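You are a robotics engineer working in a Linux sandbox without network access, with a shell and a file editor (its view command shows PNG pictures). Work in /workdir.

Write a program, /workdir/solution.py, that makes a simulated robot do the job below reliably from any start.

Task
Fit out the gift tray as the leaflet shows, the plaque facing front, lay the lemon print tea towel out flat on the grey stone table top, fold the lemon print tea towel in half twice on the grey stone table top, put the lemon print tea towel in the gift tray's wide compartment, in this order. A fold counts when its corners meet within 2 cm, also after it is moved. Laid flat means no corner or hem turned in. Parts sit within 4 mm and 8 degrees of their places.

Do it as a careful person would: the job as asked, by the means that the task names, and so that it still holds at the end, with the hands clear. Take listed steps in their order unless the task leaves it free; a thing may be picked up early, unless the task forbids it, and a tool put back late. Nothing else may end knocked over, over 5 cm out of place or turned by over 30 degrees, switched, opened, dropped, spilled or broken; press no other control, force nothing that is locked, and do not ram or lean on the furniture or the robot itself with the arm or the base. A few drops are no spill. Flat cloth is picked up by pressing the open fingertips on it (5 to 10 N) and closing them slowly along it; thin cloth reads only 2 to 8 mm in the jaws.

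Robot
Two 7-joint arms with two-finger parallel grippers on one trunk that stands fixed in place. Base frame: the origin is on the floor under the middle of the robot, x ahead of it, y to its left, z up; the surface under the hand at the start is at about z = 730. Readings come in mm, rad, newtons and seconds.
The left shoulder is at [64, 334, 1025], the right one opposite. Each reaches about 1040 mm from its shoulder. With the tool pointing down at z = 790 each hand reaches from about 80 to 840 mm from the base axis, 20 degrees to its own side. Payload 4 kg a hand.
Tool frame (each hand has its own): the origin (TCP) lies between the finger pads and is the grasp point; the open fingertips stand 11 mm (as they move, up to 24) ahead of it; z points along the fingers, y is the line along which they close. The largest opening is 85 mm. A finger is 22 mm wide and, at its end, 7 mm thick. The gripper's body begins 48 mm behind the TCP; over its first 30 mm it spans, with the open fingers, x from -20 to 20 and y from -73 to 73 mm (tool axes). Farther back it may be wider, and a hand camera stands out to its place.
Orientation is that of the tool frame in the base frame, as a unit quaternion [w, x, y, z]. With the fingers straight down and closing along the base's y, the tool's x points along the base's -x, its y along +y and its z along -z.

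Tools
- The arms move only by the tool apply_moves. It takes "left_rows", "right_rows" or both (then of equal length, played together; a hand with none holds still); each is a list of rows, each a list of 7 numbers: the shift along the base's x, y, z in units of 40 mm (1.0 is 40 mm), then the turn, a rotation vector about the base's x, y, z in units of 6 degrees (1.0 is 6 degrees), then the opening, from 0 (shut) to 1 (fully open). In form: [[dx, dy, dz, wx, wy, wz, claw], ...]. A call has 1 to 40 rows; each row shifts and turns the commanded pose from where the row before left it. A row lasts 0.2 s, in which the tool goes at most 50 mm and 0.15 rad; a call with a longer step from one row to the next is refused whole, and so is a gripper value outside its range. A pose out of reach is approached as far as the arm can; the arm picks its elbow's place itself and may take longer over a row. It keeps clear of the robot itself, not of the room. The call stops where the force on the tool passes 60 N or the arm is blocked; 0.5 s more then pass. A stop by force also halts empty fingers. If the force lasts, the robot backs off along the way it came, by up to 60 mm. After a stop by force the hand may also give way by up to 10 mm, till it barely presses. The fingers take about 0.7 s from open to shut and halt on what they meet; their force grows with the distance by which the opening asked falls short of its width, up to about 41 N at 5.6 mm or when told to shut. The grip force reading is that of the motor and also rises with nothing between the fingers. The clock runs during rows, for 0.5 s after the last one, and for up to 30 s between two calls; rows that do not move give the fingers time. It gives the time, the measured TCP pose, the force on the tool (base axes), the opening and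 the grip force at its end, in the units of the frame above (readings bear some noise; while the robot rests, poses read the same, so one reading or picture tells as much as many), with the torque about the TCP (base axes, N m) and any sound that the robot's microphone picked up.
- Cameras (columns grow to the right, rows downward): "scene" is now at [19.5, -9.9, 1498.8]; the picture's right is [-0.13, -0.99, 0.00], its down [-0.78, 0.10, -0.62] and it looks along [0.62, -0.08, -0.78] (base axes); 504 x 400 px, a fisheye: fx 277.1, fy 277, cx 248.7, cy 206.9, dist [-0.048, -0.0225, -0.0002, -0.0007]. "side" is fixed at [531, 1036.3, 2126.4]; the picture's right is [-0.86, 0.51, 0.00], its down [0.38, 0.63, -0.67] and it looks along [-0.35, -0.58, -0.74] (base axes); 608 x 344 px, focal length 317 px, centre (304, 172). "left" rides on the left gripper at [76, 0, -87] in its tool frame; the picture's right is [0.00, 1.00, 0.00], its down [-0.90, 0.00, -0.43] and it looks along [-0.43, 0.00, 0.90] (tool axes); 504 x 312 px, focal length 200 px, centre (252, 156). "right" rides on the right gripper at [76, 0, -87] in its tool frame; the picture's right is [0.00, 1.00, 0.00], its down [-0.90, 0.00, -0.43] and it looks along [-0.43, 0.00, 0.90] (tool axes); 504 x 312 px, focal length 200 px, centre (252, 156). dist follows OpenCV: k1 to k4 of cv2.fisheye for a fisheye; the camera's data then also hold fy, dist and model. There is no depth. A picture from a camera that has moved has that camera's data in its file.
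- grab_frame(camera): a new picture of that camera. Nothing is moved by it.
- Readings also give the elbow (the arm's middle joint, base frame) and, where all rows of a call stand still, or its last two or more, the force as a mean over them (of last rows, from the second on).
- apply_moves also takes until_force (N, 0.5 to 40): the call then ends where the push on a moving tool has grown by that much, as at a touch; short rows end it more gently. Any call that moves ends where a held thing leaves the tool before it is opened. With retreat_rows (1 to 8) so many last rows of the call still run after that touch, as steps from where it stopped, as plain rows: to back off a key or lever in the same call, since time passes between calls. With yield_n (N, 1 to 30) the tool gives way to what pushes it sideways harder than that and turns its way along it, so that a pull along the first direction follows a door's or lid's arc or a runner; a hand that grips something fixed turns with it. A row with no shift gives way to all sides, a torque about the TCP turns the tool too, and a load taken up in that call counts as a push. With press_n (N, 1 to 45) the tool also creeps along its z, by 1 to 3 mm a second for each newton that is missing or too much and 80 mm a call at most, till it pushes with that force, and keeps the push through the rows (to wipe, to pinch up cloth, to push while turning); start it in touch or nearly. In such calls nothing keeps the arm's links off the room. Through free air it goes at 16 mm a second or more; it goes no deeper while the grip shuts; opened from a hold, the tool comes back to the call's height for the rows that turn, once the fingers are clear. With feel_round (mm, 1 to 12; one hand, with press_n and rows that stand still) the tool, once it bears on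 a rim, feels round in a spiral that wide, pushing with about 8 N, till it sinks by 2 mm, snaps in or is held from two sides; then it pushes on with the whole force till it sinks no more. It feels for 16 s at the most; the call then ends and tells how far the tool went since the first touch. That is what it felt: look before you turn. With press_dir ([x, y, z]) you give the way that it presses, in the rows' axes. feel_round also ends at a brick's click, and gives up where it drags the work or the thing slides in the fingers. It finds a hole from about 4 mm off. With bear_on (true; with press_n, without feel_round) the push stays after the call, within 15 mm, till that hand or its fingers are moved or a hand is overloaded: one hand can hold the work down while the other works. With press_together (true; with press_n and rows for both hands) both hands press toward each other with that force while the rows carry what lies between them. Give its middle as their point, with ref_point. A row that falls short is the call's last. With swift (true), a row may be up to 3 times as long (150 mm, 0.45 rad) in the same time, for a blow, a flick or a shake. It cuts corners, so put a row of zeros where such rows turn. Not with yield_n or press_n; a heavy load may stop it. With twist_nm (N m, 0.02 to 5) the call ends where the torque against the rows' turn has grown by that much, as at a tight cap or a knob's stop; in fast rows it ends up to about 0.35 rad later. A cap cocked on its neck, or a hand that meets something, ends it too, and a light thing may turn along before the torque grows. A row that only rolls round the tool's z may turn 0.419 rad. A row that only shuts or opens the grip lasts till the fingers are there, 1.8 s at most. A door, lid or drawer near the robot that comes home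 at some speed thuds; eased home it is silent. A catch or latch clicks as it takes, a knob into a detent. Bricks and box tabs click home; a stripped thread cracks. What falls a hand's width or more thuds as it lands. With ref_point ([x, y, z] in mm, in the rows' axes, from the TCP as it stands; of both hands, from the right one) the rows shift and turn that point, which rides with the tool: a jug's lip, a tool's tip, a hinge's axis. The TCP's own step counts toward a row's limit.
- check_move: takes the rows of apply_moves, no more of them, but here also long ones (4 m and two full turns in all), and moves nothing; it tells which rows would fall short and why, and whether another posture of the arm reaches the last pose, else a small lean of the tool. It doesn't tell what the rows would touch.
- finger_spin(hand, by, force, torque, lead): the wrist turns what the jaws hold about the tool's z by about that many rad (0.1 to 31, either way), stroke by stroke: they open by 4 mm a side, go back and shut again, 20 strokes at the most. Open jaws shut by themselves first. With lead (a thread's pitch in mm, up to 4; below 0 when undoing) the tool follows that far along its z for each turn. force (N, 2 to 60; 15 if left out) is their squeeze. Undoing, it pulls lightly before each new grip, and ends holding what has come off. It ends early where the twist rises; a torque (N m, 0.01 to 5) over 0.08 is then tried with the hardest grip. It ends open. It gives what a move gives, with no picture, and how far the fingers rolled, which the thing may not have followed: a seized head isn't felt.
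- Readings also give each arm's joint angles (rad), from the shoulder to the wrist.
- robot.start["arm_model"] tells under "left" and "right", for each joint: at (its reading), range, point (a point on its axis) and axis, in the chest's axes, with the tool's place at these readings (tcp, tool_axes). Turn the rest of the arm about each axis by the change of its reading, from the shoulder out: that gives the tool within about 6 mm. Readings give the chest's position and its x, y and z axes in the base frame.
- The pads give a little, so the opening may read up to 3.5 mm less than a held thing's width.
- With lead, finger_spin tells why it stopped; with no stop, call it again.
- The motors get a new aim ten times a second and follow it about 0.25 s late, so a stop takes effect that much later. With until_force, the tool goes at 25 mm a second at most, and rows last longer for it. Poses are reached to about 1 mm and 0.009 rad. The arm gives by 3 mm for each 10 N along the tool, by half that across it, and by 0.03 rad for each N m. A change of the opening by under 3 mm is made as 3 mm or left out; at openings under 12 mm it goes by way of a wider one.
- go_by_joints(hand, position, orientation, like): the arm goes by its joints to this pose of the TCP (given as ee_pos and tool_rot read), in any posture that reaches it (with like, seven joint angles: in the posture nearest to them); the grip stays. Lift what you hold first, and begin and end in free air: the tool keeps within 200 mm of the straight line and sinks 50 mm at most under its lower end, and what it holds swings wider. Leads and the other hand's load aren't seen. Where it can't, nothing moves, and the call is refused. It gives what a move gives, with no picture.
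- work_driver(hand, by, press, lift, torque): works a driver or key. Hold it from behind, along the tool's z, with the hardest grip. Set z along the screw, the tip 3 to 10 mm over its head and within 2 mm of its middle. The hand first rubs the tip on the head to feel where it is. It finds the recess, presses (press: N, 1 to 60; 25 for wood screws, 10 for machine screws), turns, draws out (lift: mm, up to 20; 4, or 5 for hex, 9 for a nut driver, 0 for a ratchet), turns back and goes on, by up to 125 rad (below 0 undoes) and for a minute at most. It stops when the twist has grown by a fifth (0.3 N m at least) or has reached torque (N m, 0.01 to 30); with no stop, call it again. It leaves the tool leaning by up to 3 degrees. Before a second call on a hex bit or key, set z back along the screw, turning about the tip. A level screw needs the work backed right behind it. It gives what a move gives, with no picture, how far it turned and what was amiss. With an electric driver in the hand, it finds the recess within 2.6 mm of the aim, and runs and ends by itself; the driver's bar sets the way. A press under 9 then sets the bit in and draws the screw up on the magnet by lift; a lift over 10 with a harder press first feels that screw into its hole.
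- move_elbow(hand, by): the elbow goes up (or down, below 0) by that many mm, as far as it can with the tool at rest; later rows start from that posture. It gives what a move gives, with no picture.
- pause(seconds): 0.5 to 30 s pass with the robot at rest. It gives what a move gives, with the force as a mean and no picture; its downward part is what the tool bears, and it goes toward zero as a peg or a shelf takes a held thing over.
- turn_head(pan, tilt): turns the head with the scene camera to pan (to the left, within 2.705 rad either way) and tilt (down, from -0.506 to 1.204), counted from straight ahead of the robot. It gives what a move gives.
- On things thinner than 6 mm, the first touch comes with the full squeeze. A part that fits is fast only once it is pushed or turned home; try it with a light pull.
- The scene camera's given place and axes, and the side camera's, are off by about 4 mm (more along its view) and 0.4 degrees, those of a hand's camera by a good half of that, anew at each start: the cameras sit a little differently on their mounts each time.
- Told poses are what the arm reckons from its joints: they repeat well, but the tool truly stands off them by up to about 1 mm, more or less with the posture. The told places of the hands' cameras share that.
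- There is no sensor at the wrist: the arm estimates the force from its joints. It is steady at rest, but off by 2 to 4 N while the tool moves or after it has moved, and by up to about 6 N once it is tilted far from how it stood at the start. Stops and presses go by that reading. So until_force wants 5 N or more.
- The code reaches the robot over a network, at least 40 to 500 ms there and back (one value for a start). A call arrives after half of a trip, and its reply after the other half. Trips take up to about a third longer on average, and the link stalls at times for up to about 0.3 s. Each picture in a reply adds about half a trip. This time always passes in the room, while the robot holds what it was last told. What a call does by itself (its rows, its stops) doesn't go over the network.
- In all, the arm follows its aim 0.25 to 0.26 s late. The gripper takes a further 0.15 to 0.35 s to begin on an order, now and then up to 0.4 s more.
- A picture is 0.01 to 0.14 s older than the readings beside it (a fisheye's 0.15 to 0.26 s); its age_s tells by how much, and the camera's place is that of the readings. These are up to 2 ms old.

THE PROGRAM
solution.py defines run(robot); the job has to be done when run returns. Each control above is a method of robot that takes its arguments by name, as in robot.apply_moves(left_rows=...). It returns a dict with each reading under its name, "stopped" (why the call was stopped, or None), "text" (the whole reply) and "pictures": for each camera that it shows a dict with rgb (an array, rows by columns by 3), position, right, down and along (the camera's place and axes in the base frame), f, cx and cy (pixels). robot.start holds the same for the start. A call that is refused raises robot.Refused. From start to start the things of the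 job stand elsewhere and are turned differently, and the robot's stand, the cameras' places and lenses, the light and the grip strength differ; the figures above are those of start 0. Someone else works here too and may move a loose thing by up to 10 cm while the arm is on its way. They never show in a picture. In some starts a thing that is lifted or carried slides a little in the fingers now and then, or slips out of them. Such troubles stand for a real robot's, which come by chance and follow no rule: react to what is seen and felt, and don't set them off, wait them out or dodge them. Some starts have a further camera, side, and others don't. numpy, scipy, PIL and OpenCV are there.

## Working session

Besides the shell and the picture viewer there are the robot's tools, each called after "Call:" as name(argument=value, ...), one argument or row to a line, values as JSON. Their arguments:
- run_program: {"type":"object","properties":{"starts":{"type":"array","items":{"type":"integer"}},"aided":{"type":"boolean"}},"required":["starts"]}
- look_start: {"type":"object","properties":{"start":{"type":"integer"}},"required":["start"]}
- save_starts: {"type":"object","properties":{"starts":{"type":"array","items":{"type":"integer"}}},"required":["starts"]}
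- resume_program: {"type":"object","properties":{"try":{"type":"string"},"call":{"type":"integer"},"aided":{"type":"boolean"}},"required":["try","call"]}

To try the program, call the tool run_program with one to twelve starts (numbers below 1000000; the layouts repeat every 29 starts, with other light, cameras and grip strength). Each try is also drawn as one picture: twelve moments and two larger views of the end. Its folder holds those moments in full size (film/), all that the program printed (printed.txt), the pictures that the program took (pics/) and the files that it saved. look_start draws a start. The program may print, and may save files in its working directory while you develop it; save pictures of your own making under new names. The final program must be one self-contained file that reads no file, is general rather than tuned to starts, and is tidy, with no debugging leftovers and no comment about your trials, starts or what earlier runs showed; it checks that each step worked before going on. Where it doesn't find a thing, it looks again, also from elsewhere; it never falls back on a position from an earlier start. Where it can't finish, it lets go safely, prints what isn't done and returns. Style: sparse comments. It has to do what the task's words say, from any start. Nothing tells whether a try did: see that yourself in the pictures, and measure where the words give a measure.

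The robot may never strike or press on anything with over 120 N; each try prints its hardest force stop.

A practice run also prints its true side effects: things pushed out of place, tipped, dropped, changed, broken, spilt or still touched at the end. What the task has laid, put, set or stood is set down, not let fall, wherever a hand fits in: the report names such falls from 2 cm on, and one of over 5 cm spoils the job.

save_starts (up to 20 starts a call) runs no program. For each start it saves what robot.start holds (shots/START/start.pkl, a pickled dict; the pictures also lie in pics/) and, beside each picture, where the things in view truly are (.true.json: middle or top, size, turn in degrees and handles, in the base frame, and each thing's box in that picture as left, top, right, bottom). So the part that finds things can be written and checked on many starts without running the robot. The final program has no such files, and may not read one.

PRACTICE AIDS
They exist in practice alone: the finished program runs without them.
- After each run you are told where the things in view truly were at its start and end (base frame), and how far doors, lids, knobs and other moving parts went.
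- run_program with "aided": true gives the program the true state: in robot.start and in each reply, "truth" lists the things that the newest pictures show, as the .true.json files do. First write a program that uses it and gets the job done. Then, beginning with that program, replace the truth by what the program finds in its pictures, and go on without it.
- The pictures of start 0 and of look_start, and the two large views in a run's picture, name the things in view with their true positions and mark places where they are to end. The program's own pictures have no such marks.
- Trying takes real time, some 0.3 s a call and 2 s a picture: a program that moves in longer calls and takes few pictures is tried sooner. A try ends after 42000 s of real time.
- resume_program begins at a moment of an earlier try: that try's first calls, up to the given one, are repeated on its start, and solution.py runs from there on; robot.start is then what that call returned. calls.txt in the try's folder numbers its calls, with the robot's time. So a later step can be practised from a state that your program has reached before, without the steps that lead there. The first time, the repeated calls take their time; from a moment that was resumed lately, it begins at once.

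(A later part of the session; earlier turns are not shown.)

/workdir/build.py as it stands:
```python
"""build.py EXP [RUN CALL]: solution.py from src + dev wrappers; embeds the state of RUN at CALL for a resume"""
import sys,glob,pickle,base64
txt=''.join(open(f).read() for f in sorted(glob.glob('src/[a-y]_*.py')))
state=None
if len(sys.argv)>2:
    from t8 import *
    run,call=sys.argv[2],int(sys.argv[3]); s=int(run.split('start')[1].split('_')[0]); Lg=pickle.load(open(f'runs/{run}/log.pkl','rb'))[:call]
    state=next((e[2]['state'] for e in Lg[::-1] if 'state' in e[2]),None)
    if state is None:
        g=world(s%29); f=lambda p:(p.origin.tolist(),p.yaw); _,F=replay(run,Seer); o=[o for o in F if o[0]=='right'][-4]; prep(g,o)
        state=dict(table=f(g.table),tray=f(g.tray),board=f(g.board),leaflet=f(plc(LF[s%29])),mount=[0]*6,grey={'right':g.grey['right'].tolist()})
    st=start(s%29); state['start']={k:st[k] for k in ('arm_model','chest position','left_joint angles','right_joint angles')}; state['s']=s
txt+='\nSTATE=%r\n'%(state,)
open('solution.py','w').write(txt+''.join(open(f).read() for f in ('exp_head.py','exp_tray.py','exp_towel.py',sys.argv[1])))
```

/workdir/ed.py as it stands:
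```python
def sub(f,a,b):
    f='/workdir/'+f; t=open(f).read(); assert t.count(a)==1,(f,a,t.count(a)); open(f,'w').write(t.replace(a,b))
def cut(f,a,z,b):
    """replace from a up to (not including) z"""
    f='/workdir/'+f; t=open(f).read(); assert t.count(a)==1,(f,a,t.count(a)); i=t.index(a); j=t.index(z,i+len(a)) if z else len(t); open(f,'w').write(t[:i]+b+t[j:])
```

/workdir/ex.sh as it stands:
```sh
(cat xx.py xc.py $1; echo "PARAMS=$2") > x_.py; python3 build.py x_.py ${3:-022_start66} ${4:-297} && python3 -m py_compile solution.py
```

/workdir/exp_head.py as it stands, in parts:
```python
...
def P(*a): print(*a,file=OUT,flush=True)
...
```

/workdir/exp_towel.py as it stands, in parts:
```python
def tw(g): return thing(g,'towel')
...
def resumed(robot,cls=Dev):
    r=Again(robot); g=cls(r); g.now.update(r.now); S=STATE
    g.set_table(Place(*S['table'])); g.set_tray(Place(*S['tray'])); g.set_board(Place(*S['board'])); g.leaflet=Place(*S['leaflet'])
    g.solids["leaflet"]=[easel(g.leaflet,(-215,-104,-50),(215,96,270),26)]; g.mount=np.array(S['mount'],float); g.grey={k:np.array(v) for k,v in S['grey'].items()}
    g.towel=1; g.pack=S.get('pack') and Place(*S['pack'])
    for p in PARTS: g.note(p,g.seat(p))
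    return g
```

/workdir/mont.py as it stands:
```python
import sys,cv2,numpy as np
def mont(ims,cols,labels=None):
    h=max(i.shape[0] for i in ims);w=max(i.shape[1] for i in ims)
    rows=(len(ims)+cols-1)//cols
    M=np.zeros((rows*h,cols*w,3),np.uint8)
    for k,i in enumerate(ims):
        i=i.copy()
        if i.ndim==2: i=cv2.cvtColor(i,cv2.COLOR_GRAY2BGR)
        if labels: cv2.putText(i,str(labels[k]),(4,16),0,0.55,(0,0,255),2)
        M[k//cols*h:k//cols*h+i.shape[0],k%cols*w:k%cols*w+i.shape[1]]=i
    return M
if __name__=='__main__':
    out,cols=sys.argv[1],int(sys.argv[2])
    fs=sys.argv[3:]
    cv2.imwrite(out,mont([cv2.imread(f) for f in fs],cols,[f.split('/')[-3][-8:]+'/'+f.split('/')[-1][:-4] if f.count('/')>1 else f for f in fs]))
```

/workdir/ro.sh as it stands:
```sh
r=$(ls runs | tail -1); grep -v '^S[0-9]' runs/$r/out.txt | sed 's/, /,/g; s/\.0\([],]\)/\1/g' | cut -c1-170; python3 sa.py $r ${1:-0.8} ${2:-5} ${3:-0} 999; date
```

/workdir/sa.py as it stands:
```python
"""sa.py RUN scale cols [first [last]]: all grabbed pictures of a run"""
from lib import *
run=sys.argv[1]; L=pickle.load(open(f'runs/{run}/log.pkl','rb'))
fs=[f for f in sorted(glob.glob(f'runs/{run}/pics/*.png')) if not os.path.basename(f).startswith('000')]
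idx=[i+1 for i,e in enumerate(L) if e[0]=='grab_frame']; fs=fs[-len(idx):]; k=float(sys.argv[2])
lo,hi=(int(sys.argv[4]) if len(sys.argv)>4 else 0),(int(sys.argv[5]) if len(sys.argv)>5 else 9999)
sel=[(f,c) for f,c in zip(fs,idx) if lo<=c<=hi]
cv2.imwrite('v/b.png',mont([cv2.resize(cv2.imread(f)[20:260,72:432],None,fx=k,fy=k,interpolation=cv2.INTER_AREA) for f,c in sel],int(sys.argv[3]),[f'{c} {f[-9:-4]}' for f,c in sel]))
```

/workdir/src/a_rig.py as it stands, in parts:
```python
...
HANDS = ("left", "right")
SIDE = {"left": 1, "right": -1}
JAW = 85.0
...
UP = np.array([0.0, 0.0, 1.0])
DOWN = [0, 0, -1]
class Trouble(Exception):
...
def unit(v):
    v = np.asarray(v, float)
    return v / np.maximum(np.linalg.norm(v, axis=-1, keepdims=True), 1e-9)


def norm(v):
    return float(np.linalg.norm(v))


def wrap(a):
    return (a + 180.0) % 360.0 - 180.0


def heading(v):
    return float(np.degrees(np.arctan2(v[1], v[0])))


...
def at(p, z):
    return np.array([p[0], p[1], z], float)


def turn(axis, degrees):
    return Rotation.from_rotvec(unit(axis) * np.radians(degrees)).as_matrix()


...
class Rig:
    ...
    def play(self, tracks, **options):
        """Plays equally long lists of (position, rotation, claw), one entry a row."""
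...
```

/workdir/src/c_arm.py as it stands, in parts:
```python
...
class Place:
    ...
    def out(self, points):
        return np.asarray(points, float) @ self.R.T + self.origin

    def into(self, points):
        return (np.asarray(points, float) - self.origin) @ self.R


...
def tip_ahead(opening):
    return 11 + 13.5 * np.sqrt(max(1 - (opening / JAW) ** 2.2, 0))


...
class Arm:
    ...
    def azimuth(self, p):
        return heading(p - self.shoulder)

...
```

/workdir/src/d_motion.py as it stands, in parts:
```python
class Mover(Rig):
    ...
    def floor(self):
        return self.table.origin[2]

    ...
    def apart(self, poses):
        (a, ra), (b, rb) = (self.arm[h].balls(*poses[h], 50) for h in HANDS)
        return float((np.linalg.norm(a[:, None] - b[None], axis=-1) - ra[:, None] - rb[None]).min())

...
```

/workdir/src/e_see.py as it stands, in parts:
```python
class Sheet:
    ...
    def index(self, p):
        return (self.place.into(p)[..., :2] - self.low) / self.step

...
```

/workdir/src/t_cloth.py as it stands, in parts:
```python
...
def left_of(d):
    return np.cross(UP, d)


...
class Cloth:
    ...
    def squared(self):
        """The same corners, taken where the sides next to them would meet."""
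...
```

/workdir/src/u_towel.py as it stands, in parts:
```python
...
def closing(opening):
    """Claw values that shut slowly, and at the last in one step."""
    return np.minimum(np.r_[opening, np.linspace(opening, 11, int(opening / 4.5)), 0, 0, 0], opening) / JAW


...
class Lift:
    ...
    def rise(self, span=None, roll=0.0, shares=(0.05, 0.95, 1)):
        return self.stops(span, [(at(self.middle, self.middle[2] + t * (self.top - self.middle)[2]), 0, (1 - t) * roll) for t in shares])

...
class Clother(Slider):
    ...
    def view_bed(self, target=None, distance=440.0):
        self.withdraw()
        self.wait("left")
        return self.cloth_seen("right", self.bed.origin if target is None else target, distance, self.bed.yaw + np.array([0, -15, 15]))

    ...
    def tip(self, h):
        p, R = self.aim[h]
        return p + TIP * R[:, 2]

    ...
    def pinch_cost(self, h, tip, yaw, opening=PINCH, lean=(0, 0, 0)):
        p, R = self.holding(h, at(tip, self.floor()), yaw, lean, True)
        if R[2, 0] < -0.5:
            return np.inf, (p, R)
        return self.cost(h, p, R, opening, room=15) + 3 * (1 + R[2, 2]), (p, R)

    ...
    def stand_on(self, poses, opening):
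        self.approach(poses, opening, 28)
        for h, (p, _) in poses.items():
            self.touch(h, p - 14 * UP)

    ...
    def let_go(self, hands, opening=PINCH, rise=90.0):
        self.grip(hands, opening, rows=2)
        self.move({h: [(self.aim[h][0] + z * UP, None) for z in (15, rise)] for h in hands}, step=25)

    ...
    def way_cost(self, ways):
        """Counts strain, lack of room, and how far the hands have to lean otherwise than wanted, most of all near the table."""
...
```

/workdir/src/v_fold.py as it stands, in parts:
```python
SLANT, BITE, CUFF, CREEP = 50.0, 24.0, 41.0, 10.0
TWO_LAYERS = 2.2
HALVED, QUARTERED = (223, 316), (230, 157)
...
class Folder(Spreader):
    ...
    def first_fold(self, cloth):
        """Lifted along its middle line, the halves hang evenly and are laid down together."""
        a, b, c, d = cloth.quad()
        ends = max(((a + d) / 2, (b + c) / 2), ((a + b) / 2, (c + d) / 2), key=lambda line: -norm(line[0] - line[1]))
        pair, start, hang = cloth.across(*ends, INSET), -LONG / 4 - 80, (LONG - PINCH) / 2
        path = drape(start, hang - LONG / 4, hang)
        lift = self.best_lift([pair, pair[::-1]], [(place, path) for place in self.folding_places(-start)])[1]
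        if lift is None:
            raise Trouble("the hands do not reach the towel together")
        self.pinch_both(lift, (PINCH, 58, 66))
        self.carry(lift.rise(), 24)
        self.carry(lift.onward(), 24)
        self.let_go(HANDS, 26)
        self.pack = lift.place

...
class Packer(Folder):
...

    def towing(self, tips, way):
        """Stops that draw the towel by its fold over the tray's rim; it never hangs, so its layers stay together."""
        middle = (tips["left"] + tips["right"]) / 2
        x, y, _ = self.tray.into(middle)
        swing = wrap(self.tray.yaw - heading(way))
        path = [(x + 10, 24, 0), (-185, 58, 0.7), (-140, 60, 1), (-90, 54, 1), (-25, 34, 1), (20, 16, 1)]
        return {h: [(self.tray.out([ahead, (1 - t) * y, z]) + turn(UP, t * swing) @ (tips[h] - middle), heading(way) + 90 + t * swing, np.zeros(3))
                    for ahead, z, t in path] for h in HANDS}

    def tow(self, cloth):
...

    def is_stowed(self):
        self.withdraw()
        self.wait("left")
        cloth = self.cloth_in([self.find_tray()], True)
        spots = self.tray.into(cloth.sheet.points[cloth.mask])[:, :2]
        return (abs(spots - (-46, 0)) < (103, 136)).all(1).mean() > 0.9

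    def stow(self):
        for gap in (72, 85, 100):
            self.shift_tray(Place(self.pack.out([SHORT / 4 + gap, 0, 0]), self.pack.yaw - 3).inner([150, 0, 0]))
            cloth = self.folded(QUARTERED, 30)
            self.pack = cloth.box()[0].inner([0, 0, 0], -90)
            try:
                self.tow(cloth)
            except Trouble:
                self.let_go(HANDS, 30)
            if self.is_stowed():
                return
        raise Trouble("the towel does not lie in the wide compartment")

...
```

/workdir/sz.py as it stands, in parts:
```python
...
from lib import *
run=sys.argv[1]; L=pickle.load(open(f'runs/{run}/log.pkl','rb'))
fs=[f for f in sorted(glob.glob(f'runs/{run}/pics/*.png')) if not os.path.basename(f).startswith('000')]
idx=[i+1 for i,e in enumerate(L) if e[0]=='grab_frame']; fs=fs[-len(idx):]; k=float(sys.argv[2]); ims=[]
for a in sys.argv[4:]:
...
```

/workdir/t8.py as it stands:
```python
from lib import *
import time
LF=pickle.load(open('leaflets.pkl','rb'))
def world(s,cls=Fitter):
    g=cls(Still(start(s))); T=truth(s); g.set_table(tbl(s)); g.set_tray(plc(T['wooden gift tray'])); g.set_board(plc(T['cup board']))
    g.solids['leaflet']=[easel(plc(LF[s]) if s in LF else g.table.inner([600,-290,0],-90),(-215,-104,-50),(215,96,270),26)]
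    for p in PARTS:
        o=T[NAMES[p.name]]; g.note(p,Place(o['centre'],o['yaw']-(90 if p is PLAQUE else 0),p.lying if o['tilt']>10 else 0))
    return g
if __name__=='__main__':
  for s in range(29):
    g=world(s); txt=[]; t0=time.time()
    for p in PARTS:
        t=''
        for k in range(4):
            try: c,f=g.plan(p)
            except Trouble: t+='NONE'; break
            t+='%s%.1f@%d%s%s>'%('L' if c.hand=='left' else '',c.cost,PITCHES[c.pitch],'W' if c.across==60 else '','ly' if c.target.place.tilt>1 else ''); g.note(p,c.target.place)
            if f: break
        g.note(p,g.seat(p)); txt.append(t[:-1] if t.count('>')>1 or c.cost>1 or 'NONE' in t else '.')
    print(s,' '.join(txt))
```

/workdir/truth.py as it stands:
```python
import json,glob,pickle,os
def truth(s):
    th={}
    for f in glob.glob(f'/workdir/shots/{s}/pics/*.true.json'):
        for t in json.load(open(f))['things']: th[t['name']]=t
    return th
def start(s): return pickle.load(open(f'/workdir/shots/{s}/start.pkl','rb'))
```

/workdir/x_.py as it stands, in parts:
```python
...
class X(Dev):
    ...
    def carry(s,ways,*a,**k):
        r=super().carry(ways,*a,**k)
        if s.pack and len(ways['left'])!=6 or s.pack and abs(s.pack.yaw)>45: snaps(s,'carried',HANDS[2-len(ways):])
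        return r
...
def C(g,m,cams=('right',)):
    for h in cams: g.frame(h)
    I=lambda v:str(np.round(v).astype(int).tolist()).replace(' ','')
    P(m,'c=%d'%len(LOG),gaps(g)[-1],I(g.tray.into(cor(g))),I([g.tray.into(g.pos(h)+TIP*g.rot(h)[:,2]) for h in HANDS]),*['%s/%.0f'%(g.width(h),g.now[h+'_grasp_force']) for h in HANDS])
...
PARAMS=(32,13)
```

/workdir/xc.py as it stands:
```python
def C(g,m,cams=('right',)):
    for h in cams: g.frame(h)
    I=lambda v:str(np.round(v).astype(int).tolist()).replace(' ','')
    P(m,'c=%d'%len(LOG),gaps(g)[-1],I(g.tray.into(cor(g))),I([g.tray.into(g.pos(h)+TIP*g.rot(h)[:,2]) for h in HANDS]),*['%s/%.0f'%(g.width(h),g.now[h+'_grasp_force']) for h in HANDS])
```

View /workdir/v/b.png

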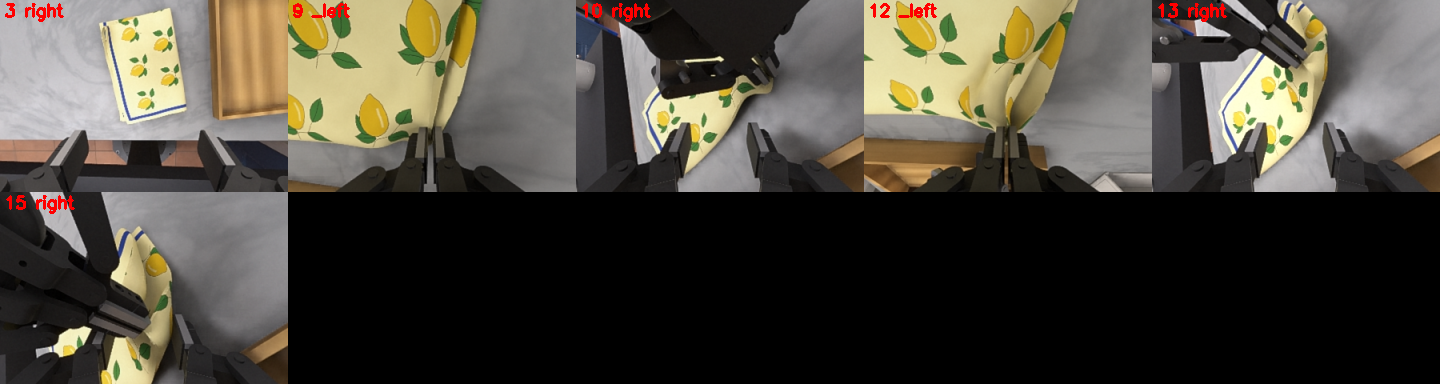

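```bash
cd /workdir && for r in 043 044 045 046 047 048 049; do echo $r $(grep -E 'edge|carried|traced' runs/${r}_start66/out.txt | head -5 | sed 's/\[.*\]//; s/c=[0-9]*//'); done; cat sz.py; python3 - <<'E'
from lib import *
ims=[];labs=[]
for run,cs in (('047_start66',(44,51)),('048_start66',(46,53)),('049_start66',(41,48))):
    L=pickle.load(open(f'runs/{run}/log.pkl','rb'))
    fs=[f for f in sorted(glob.glob(f'runs/{run}/pics/*.png')) if not os.path.basename(f).startswith('000')]
    idx=[i+1 for i,e in enumerate(L) if e[0]=='grab_frame']; fs=fs[-len(idx):]
    for c in cs: ims.append(cv2.resize(cv2.imread(fs[idx.index(c)])[10:250,110:390],None,fx=1.7,fy=1.7,interpolation=cv2.INTER_CUBIC)); labs.append(f'{run[:3]} {c}')
cv2.imwrite('v/b.png',mont(ims[::2]+ims[1::2],3,labs[::2]+labs[1::2]))
from t8 import *
for s in range(29):
    g=world(s); T=g.table; e=T.out([0,T.into([300,50,0])[1],0]); print(s,round(e[0]),round(T.yaw),'tray',g.tray.origin[:2].round().astype(int),round(g.tray.yaw),end=' | ')
E
```

```text
043 traced 29.6/0 3.2/6 edge 4.0/7 3.2/6
044 traced 29.6/0 2.8/42 edge 3.6/12 2.8/41
045 edge 2.4/42 46.4/0 carried 2.4/42 46.4/0 traced 30.4/0 1.6/42 edge 3.2/42 1.6/41 carried 3.2/41 1.6/42
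046 edge 3.6/12 46.4/0 carried 3.6/13 46.4/0 traced 29.6/0 2.8/42 edge 3.6/13 2.8/42 carried 4.4/15 2.4/42
047 edge 4.4/11 46.0/0 carried 2.8/4 46.0/0 traced 29.6/0 2.8/42 edge 4.8/42 2.8/41 carried 4.4/42 2.8/42
048 edge 13.2/41 46.0/0 carried 3.2/15 46.0/0 traced 30.0/0 2.8/42 edge 6.8/21 2.8/42 carried 6.4/20 2.4/42
049 edge 3.2/13 46.0/0 carried 2.8/11 46.0/0 traced 29.6/0 2.4/42 edge 6.0/15 2.4/42 carried 5.6/42 2.4/42
"""sz.py RUN scale cols call:x0,y0,x1,y1 ...: crops (in the coordinates of sa.py's tiles)"""
from lib import *
run=sys.argv[1]; L=pickle.load(open(f'runs/{run}/log.pkl','rb'))
fs=[f for f in sorted(glob.glob(f'runs/{run}/pics/*.png')) if not os.path.basename(f).startswith('000')]
idx=[i+1 for i,e in enumerate(L) if e[0]=='grab_frame']; fs=fs[-len(idx):]; k=float(sys.argv[2]); ims=[]
for a in sys.argv[4:]:
    c,b=a.split(':'); x,y=map(int,b.split(',')); x+=72;y+=20
    ims.append(cv2.resize(cv2.imread(fs[idx.index(int(c))])[y-45:y+45,x-55:x+55],None,fx=k,fy=k,interpolation=cv2.INTER_CUBIC))
cv2.imwrite('v/b.png',mont(ims,int(sys.argv[3]),sys.argv[4:]))
0 228 1 tray [ 465 -780] 173 | 1 230 3 tray [ 509 -490] 166 | 2 214 -4 tray [ 390 -768] -135 | 3 216 5 tray [ 456 -607] -91 | 4 189 4 tray [ 434 -818] -79 | 5 199 2 tray [ 465 -684] -99 | 6 228 1 tray [ 484 -496] -77 | 7 228 -5 tray [ 403 -730] -7 | 8 259 2 tray [ 508 -489] -85 | 9 192 0 tray [ 415 -481] -166 | 10 193 2 tray [ 459 -477] 179 | 11 229 -5 tray [ 388 -876] -94 | 12 207 4 tray [ 480 -716] -71 | 13 225 5 tray [ 502 -428] -92 | 14 203 0 tray [ 392 -631] -84 | 15 239 -5 tray [ 382 -733] -105 | 16 208 0 tray [ 490 -655] 171 | 17 199 -2 tray [ 403 -695] -88 | 18 212 4 tray [ 535 -527] -82 | 19 197 6 tray [ 503 -769] -95 | 20 210 -2 tray [ 378 -712] -88 | 21 214 -2 tray [ 433 -463] -12 | 22 234 -5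 tray [ 379 -824] -98 | 23 231 5 tray [ 583 -475] -81 | 24 189 4 tray [ 415 -796] -90 | 25 195 7 tray [ 530 -739] -81 | 26 205 -3 tray [ 392 -834] -88 | 27 225 2 tray [ 490 -525] -90 | 28 211 -2 tray [ 455 -429] -105 | 
```

View /workdir/v/b.png

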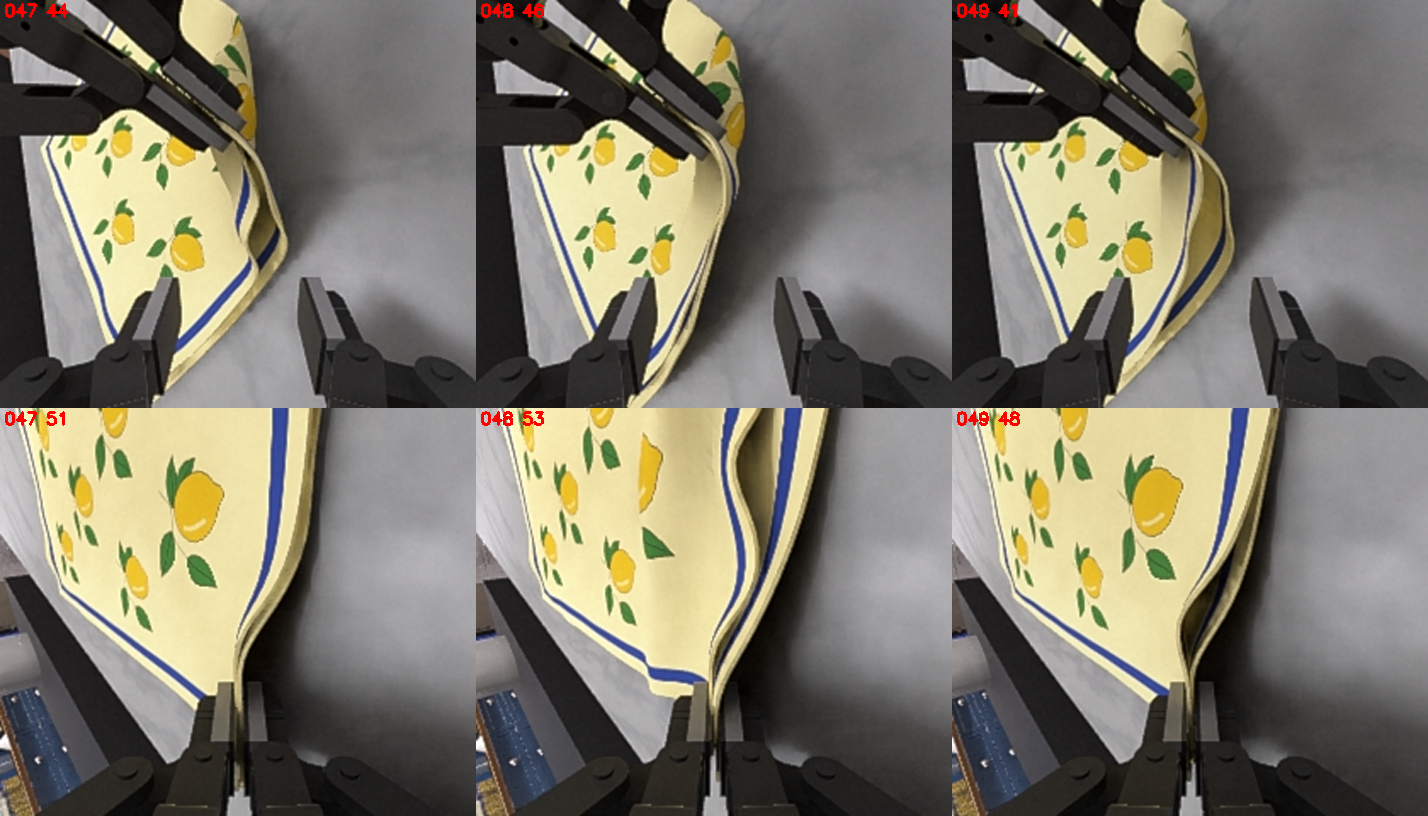

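```bash
cd /workdir && grep -n "def tip_ahead" -A4 src/*.py; cat > x15.py <<'E'
def squeeze(g,poses,opening,press=4):
    g.stand_on(poses,opening); claws=closing(opening); lag=np.r_[claws[0],claws]
    with suppress(Slipped):
        g.play({h:[(at(p,g.aim[h][0][2]+tip_ahead(a*JAW)-tip_ahead(opening)),R,b) for a,b in zip(lag,claws)] for h,(p,R) in poses.items()},press_n=press,press_dir=DOWN)
@guarded
def run(robot):
    g=s=resumed(robot,Dev); depth,opening=PARAMS
    cloth=g.view_bed(g.pack.origin,380); C(g,'start',())
    a,b,c,d=cloth.squared(); way=unit(a+b-c-d)
    ins=[unit(unit(a-d)+unit(c-d)),unit(unit(b-c)+unit(d-c))]; spots=[d+depth*ins[0],c+depth*ins[1]]; opts=[]
    for hands,sides in product((HANDS,HANDS[::-1]),product((0,180),repeat=2)):
        yaws={h:heading(w)+k for h,w,k in zip(hands,ins,sides)}; tips=dict(zip(hands,spots))
        cs={h:g.pinch_cost(h,tips[h],yaws[h],opening) for h in HANDS[::-1]}; poses={h:v[1] for h,v in cs.items()}
        tw_=sum(abs(wrap(yaws[h]-g.arm[h].azimuth(tips[h]))) for h in HANDS)
        opts.append((sum(v[0] for v in cs.values())+tw_/400+max(0,1-g.apart(poses)/40)*3,g.apart(poses),hands,yaws,poses))
    cost,ap,hands,yaws,poses=min(opts,key=lambda o:o[0]); P(cost,ap,hands,yaws)
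    squeeze(g,poses,opening); C(g,'shut',HANDS)
    tips={h:g.tip(h) for h in HANDS}
    def go(path,step=20): g.carry({h:[(at(tips[h],g.floor()+z)+x*way,yaws[h],np.zeros(3)) for x,z in path] for h in HANDS},step)
    go([(5,30),(25,70)]); C(g,'half',HANDS)
    go([(70,140),(110,200)]); C(g,'up',HANDS)
    go([(110,160),(90,125),(25,50),(0,10)]); C(g,'down',HANDS)
    g.let_go(HANDS,40); C(g,'free',HANDS); g.view_bed(g.pack.origin,300); P(tw(g)['top_z']-730)
E
./ex.sh x15.py "(26,78)" 049_start66 89
```

```text
src/c_arm.py:59:def tip_ahead(opening):
src/c_arm.py-60-    return 11 + 13.5 * np.sqrt(max(1 - (opening / JAW) ** 2.2, 0))
src/c_arm.py-61-
src/c_arm.py-62-
src/c_arm.py-63-def hand_balls(opening):
```

Call:
resume_program(
  try="049_start66",
  call=366,
  aided=true,
)

```text
start 66: the program ran to its end; ended at 833 s after 29 calls; force stops 0; side effects: none; picture: runs/052_start66/film.png
truly, at the start (base frame, mm): wooden gift tray middle [508.0, -489.0, 748.0], turned -85.0 degrees; tray divider middle [437.0, 225.0, 761.0], turned -87.0 degrees; blue gift cup middle [381.0, 287.0, 764.0], turned -87.0 degrees; yellow gift cup middle [433.0, 340.0, 764.0], turned -87.0 degrees; green gift cup middle [362.0, 355.0, 764.0], turned -169.0 degrees; citrus candle middle [491.0, 320.0, 764.0], turned -92.0 degrees; gift plaque middle [554.0, 319.0, 768.0], turned -87.0 degrees; lemon print tea towel middle [445.0, -79.0, 749.0], its own corners [[531.0, -48.0, 731.0], [384.0, 27.0, 731.0], [411.0, -221.0, 731.0], [568.0, -87.0, 736.0]], 30% lying open; grey stone table top top [663.0, -63.0, 730.0], turned 92.0 degrees; gift tray's wide compartment top [504.0, -444.0, 736.0], turned -85.0 degrees; cup board middle [433.0, 285.0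, 740.0], turned -87.0 degrees
truly, at the end (base frame, mm): wooden gift tray middle [487.0, -284.0, 748.0], turned -81.0 degrees; tray divider middle [495.0, -339.0, 759.0], turned -81.0 degrees; blue gift cup middle [406.0, -399.0, 764.0], turned 135.0 degrees; yellow gift cup middle [463.0, -390.0, 764.0], turned -166.0 degrees; green gift cup middle [520.0, -381.0, 764.0], turned 16.0 degrees; citrus candle middle [577.0, -373.0, 765.0], turned 136.0 degrees; lemon print tea towel middle [424.0, 14.0, 736.0], its own corners [[306.0, 68.0, 742.0], [304.0, 55.0, 740.0], [320.0, 70.0, 737.0], [309.0, 63.0, 731.0]], 26% lying open; grey stone table top top [663.0, -63.0, 730.0], turned 92.0 degrees; gift tray's wide compartment top [480.0, -238.0, 736.0], turned -81.0 degrees
```

```bash
cd /workdir && ./ro.sh 1 4
```

```text
start c=3 20 [[-377,-120,4],[-361,-131,8],[-372,-119,1],[-374,-123,3]] [[-613,150,300],[-313,-70,254]] 85.2/0 85.2/0
0.4304714190061685 70.56589441339125 ('right','left') {'right': -31.46871289076322,'left': 58.42538977647695}
shut c=11 25 [[-365,-121,25],[-361,-117,17],[-360,-113,11],[-359,-116,1]] [[-372,84,1],[-356,-110,1]] 2.4/12 4.4/42
half c=14 25 [[-340,-119,93],[-335,-115,86],[-334,-111,79],[-334,-114,69]] [[-347,86,70],[-330,-108,69]] 2.4/12 4.4/42
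up c=17 25 [[-255,-113,222],[-250,-107,215],[-249,-104,208],[-249,-108,198]] [[-263,94,199],[-245,-101,199]] 2.4/12 4.4/42
down c=20 25 [[-364,-121,32],[-360,-117,25],[-359,-113,19],[-358,-116,8]] [[-371,84,9],[-355,-110,8]] 2.4/12 4.4/42
free c=24 22 [[-377,-126,12],[-365,-130,10],[-377,-112,7],[-372,-124,1]] [[-372,85,100],[-354,-110,99]] 40.4/0 40.4/0
29.0
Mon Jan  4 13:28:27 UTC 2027
```

View /workdir/v/b.png

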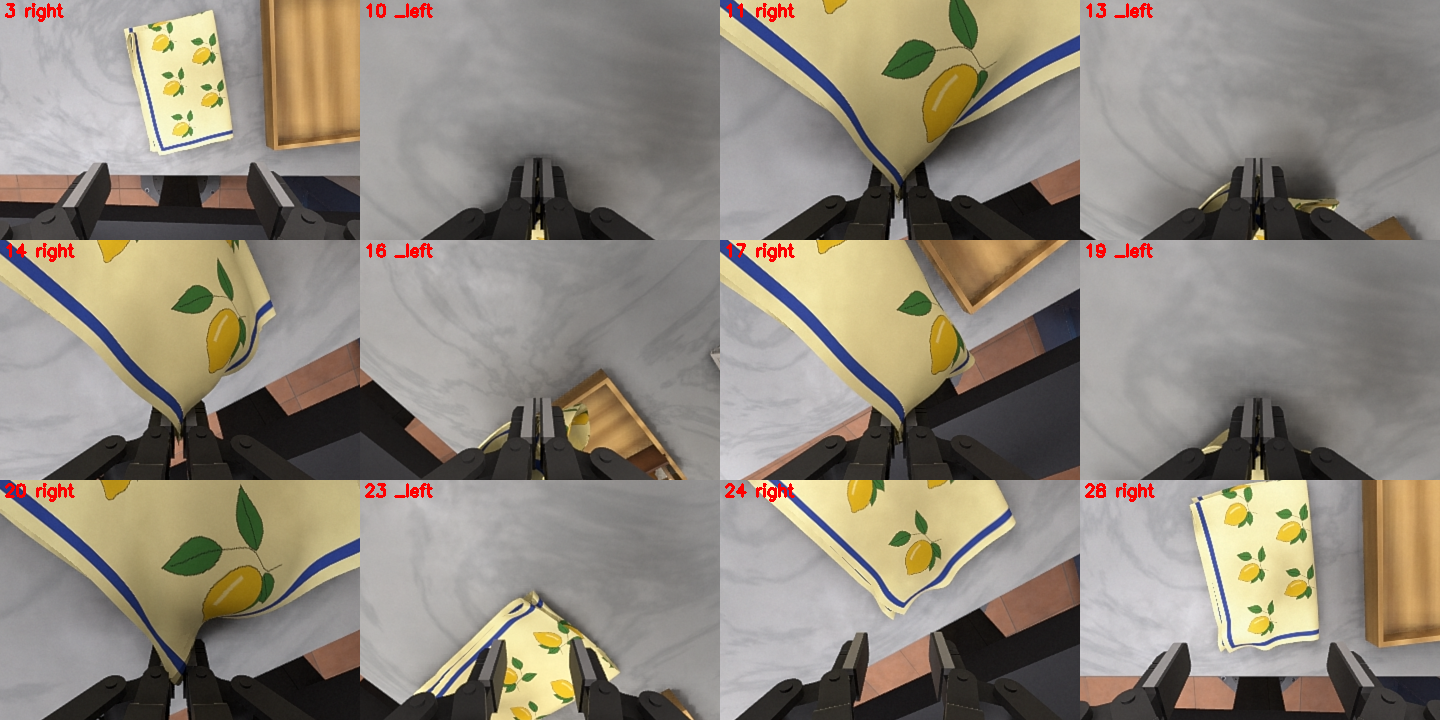

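```bash
cd /workdir && sed -n 55,85p src/c_arm.py && python3 - <<'E'
from ed import *
f='src/v_fold.py'
cut(f,"    def towing(self, tips, way):","    def is_stowed(self):",'''    def squeeze(self, poses, shifts):
        """The fingers stand on the table on both sides of a corner and push its edges together, so that all layers rise."""
        self.stand_on(poses, WIDE)
        claws = closing(WIDE)
        gaps = np.r_[WIDE, claws * JAW]
        with suppress(Slipped):
            self.play({h: [(at(p + (1 - gap / WIDE) * shifts[h], self.aim[h][0][2] + tip_ahead(gap) - tip_ahead(WIDE)), R, claw)
                           for gap, claw in zip(gaps, claws)] for h, (p, R) in poses.items()}, press_n=4, press_dir=DOWN)

    def lift_in(self, cloth):
        """Hangs the towel from its open corners, and lays it down from the divider on."""
        _, _, c, d = corners = cloth.squared()
        along, middle = unit(c - d), (c + d) / 2
        way = -left_of(along)
        inward = {h: unit(way - SIDE[h] * along) for h in HANDS}
        spots = {"right": d + DEPTH * inward["right"], "left": c + DEPTH * inward["left"]}
        shifts = {h: ADVANCE * way - SIDE[h] * GATHER * along for h in HANDS}
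        middle = np.mean([spots[h] + shifts[h] for h in HANDS], 0)
        x, y, _ = self.tray.into(middle)
        swing = wrap(self.tray.yaw - heading(way))
        path = [(x + 5, 30, 0), (x + 55, 140, 0), (x + 110, 215, 0.3), (-60, 215, 1), (0, 205, 1), (14, 170, 1),
                (0, 125, 1), (-62, 55, 1), (-82, 30, 1), (-94, 15, 1)]
        options = []
        for sides in product((0, 180), repeat=2):
            yaws = {h: heading(inward[h]) + side for h, side in zip(HANDS, sides)}
            ways = {h: [(self.tray.out([ahead, (1 - t) * y, z]) + turn(UP, t * swing) @ (spots[h] + shifts[h] - middle),
                         yaws[h] + t * swing, np.zeros(3)) for ahead, z, t in path] for h in HANDS}
            poses = {h: self.pinch_cost(h, spots[h], yaws[h], WIDE)[1] for h in spots}
            gap = self.apart({h: (p + shifts[h], R) for h, (p, R) in poses.items()})
            twist = sum(abs(wrap(yaws[h] - self.arm[h].azimuth(spots[h]))) for h in HANDS)
            options.append((self.way_cost(ways) + twist / 400 + 3 * max(0, 1 - gap / 30), poses, ways, gap, sides))
        cost, poses, ways, *_ = min(options, key=lambda option: option[0])
        print([(round(o[0], 2), round(o[3]), o[4]) for o in options])
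        if cost == np.inf:
            raise Trouble("the hands do not reach the tray together")
        self.squeeze(poses, shifts)
        self.carry({h: way[:6] for h, way in ways.items()}, 22)
        self.carry({h: way[6:] for h, way in ways.items()}, 15)
        self.let_go(HANDS, 36)

''')
sub(f,"self.tow(cloth)","self.lift_in(cloth)")
sub(f,"TWO_LAYERS = 2.2","WIDE, DEPTH, GATHER, ADVANCE = 78.0, 26.0, 24.0, 10.0\nTWO_LAYERS = 2.2")
E
cat > x16.py <<'E'
class Y(Dev):
    def squeeze(s,*a): super().squeeze(*a); C(s,'shut',HANDS)
    def carry(s,*a): super().carry(*a); C(s,'carried',HANDS)
@guarded
def run(robot):
    globals().update(PARAMS); globals()['print']=P if 0 else print
    g=resumed(robot,Y); cloth=g.view_bed(g.pack.origin,380); C(g,'start',())
    g.lift_in(cloth); C(g,'free',HANDS); P(g.is_stowed(),tw(g)['top_z']-730)
E
./ex.sh x16.py "{}" 049_start66 89
```

```text
    """Signed distance to a set of spheres."""
    return lambda points: (np.linalg.norm(points[..., None, :] - middles, axis=-1) - radii).min(-1)


def tip_ahead(opening):
    return 11 + 13.5 * np.sqrt(max(1 - (opening / JAW) ** 2.2, 0))


def hand_balls(opening):
    """Spheres (x, y, z, radius) that cover a hand, in its tool frame."""
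    w, tip = opening / 2, tip_ahead(opening)
    half = [(x, w + 3.5, tip - z, 3.5) for x in (-7.5, 0, 7.5) for z in (3.5, 11, 19)]
    half += [(x, w + 7, tip - 30, 7) for x in (-6, 6)] + [(x, w + 10, tip - 45, 12) for x in (-7, 7)]
    knuckle = 52 + opening * 0.11
    half += [(x, (w + 10 + knuckle) / 2, tip - 60, 12) for x in (-8, 8)]
    half += [(x, y, z, 12) for x in (-8, 8) for y in (knuckle, 30) for z in (-60, -78)] + [(58, 26, -160, 20)]
    balls = half + [(x, -y, z, r) for x, y, z, r in half]
    balls += [(0, 0, -66, 18), (0, 0, -105, 39), (0, 0, -135, 40), (78, 0, -100, 22), (55, 0, -115, 18)]
    return np.array(balls + [(0, 0, z, 48) for z in (-170, -205, -240, -275, -310)])


def split(R):
    """The yaw of the camera side and the lean, as a level rotation vector."""
    axis = np.cross(-UP, R[:, 2])
    lean = unit(axis) * np.arctan2(norm(axis), -R[2, 2])
    return heading(Rotation.from_rotvec(-lean).apply(R[:, 0])), lean


def joined(yaw, lean):
    return Rotation.from_rotvec(lean).as_matrix() @ tool(yaw)
```

Call:
resume_program(
  try="049_start66",
  call=366,
  aided=true,
)

```text
start 66: the program ran to its end; ended at 806 s after 28 calls; force stops 0; side effects: none; picture: runs/053_start66/film.png
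truly, at the start (base frame, mm): wooden gift tray middle [508.0, -489.0, 748.0], turned -85.0 degrees; tray divider middle [437.0, 225.0, 761.0], turned -87.0 degrees; blue gift cup middle [381.0, 287.0, 764.0], turned -87.0 degrees; yellow gift cup middle [433.0, 340.0, 764.0], turned -87.0 degrees; green gift cup middle [362.0, 355.0, 764.0], turned -169.0 degrees; citrus candle middle [491.0, 320.0, 764.0], turned -92.0 degrees; gift plaque middle [554.0, 319.0, 768.0], turned -87.0 degrees; lemon print tea towel middle [445.0, -79.0, 749.0], its own corners [[531.0, -48.0, 731.0], [384.0, 27.0, 731.0], [411.0, -221.0, 731.0], [568.0, -87.0, 736.0]], 30% lying open; grey stone table top top [663.0, -63.0, 730.0], turned 92.0 degrees; gift tray's wide compartment top [504.0, -444.0, 736.0], turned -85.0 degrees; cup board middle [433.0, 285.0, 740.0], turned -87.0 degrees
truly, at the end (base frame, mm): wooden gift tray middle [487.0, -284.0, 748.0], turned -81.0 degrees; tray divider middle [495.0, -339.0, 759.0], turned -81.0 degrees; blue gift cup middle [406.0, -399.0, 764.0], turned 135.0 degrees; yellow gift cup middle [463.0, -390.0, 764.0], turned -166.0 degrees; green gift cup middle [520.0, -381.0, 764.0], turned 16.0 degrees; citrus candle middle [577.0, -373.0, 765.0], turned 136.0 degrees; gift plaque middle [617.0, -367.0, 768.0], turned -81.0 degrees; lemon print tea towel middle [490.0, -252.0, 747.0], its own corners [[388.0, -188.0, 753.0], [379.0, -199.0, 753.0], [400.0, -188.0, 749.0], [389.0, -194.0, 748.0]], 23% lying open; grey stone table top top [663.0, -63.0, 730.0], turned 92.0 degrees; gift tray's wide compartment top [480.0, -238.0, 736.0], turned -81.0 degrees
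[(np.float64(6.77), -11, (0, 0)), (np.float64(2.55), 24, (0, 180)), (np.float64(2.47), 24, (180, 0)), (np.float64(1.93), 29, (180, 180))]
```

```bash
cd /workdir && ./ro.sh 1 4
```

```text
start c=3 20 [[-377,-120,4],[-361,-131,8],[-372,-119,1],[-374,-123,3]] [[-613,150,300],[-313,-70,254]] 85.2/0 85.2/0
shut c=12 8 [[-360,-97,10],[-359,-100,17],[-360,-98,9],[-360,-100,11]] [[-361,64,1],[-348,-86,1]] 4.0/42 4.4/42
carried c=15 7 [[5,-86,175],[7,-91,178],[4,-87,173],[5,-90,175]] [[14,72,168],[15,-73,169]] 4.0/42 4.0/41
carried c=18 9 [[-105,-83,20],[-105,-87,27],[-105,-84,19],[-105,-87,19]] [[-94,73,13],[-93,-72,13]] 4.0/42 4.0/42
free c=22 24 [[-112,-84,23],[-102,-94,23],[-110,-72,19],[-106,-84,18]] [[-93,73,103],[-93,-73,104]] 36.0/0 36.4/0
True 46.0
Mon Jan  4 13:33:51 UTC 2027
```

View /workdir/v/b.png

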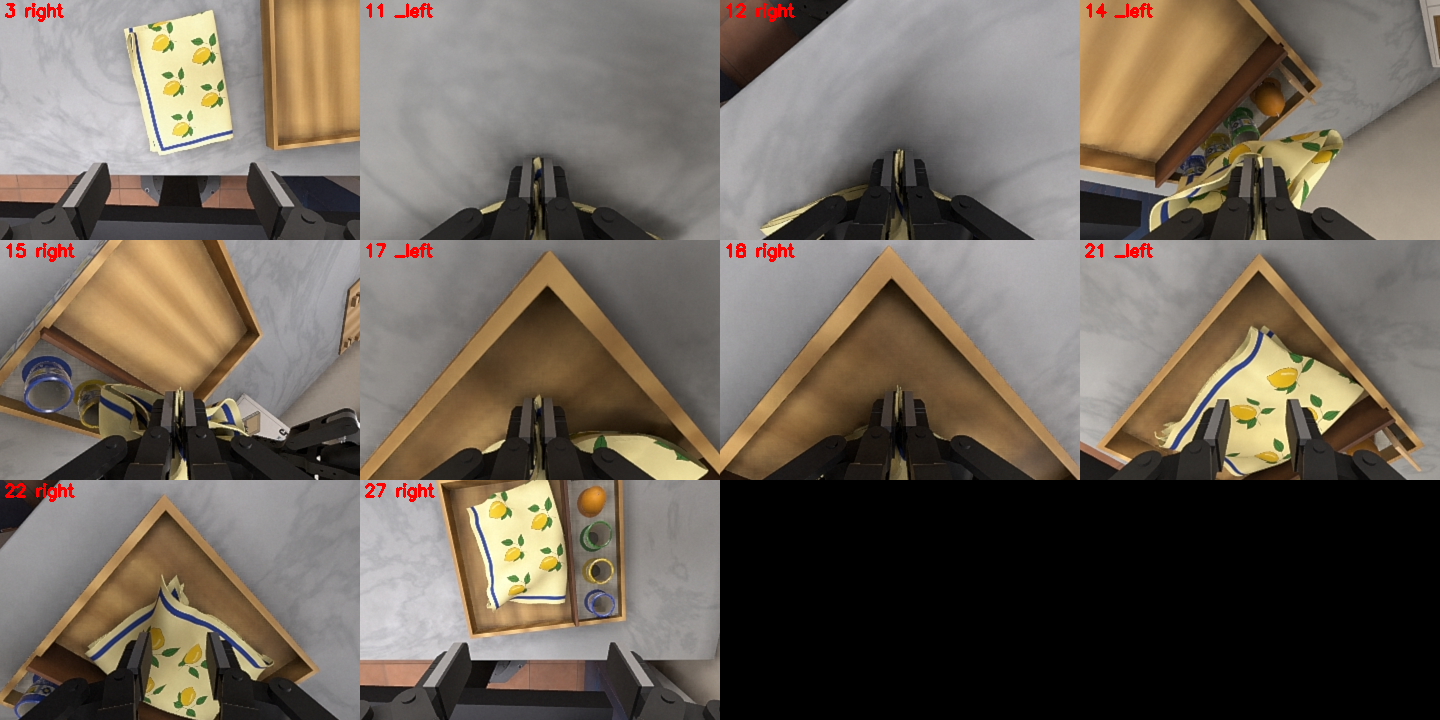

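```bash
cd /workdir && python3 - <<'E'
from ed import *
f='src/v_fold.py'
cut(f,"        path = [(x + 5, 30, 0)","        options = []",'''        path = [(x + 5, 30, 0), (x + 55, 140, 0), (x + 110, 215, 0.3), (-60, 215, 1), (0, 210, 1), (14, 178, 1),
                (0, 135, 1), (-70, 55, 1), (-95, 26, 1), (-113, 12, 1)]
        half = norm(spots["left"] + shifts["left"] - middle)
''')
sub(f,"turn(UP, t * swing) @ (spots[h] + shifts[h] - middle),","turn(UP, t * swing) @ along * SIDE[h] * (half + t * (TAUT - half)),")
sub(f,"self.let_go(HANDS, 36)","self.let_go(HANDS, 26)")
sub(f,"WIDE, DEPTH, GATHER, ADVANCE = 78.0, 26.0, 24.0, 10.0","WIDE, DEPTH, GATHER, ADVANCE, TAUT = 78.0, 26.0, 24.0, 10.0, 98.0")
E
./ex.sh x16.py "{}" 049_start66 89
```

```text
(no output)
```

Call:
resume_program(
  try="049_start66",
  call=366,
  aided=true,
)

```text
start 66: the program ran to its end; ended at 810 s after 28 calls; force stops 0; side effects: none; picture: runs/054_start66/film.png
truly, at the start (base frame, mm): wooden gift tray middle [508.0, -489.0, 748.0], turned -85.0 degrees; tray divider middle [437.0, 225.0, 761.0], turned -87.0 degrees; blue gift cup middle [381.0, 287.0, 764.0], turned -87.0 degrees; yellow gift cup middle [433.0, 340.0, 764.0], turned -87.0 degrees; green gift cup middle [362.0, 355.0, 764.0], turned -169.0 degrees; citrus candle middle [491.0, 320.0, 764.0], turned -92.0 degrees; gift plaque middle [554.0, 319.0, 768.0], turned -87.0 degrees; lemon print tea towel middle [445.0, -79.0, 749.0], its own corners [[531.0, -48.0, 731.0], [384.0, 27.0, 731.0], [411.0, -221.0, 731.0], [568.0, -87.0, 736.0]], 30% lying open; grey stone table top top [663.0, -63.0, 730.0], turned 92.0 degrees; gift tray's wide compartment top [504.0, -444.0, 736.0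], turned -85.0 degrees; cup board middle [433.0, 285.0, 740.0], turned -87.0 degrees
truly, at the end (base frame, mm): wooden gift tray middle [487.0, -284.0, 748.0], turned -81.0 degrees; tray divider middle [495.0, -339.0, 759.0], turned -81.0 degrees; blue gift cup middle [406.0, -399.0, 764.0], turned 135.0 degrees; yellow gift cup middle [463.0, -390.0, 764.0], turned -166.0 degrees; green gift cup middle [520.0, -381.0, 764.0], turned 16.0 degrees; citrus candle middle [577.0, -373.0, 765.0], turned 136.0 degrees; gift plaque middle [617.0, -367.0, 768.0], turned -81.0 degrees; lemon print tea towel middle [478.0, -235.0, 745.0], its own corners [[362.0, -183.0, 768.0], [363.0, -199.0, 778.0], [368.0, -196.0, 744.0], [370.0, -184.0, 757.0]], 24% lying open; grey stone table top top [663.0, -63.0, 730.0], turned 92.0 degrees; gift tray's wide compartment top [480.0, -238.0, 736.0], turned -81.0 degrees
[(np.float64(6.64), -11, (0, 0)), (np.float64(3.07), 24, (0, 180)), (np.float64(3.04), 24, (180, 0)), (np.float64(2.49), 29, (180, 180))]
```

```bash
cd /workdir && ./ro.sh 1 4 14
```

```text
start c=3 20 [[-377,-120,4],[-361,-131,8],[-372,-119,1],[-374,-123,3]] [[-613,150,300],[-313,-70,254]] 85.2/0 85.2/0
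shut c=12 16 [[-362,-100,25],[-357,-98,26],[-359,-98,10],[-362,-99,16]] [[-360,62,1],[-348,-85,1]] 4.0/42 5.2/42
carried c=15 17 [[-1,-104,204],[5,-101,204],[3,-100,188],[0,-102,194]] [[20,82,175],[16,-89,180]] 4.0/42 4.8/42
carried c=18 17 [[-128,-100,38],[-122,-98,38],[-125,-97,22],[-128,-98,29]] [[-108,84,10],[-112,-86,14]] 4.0/42 4.8/42
free c=22 34 [[-121,-109,38],[-105,-110,48],[-107,-105,14],[-118,-101,27]] [[-113,99,100],[-112,-97,101]] 26.0/0 26.0/0
True 55.0
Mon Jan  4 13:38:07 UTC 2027
```

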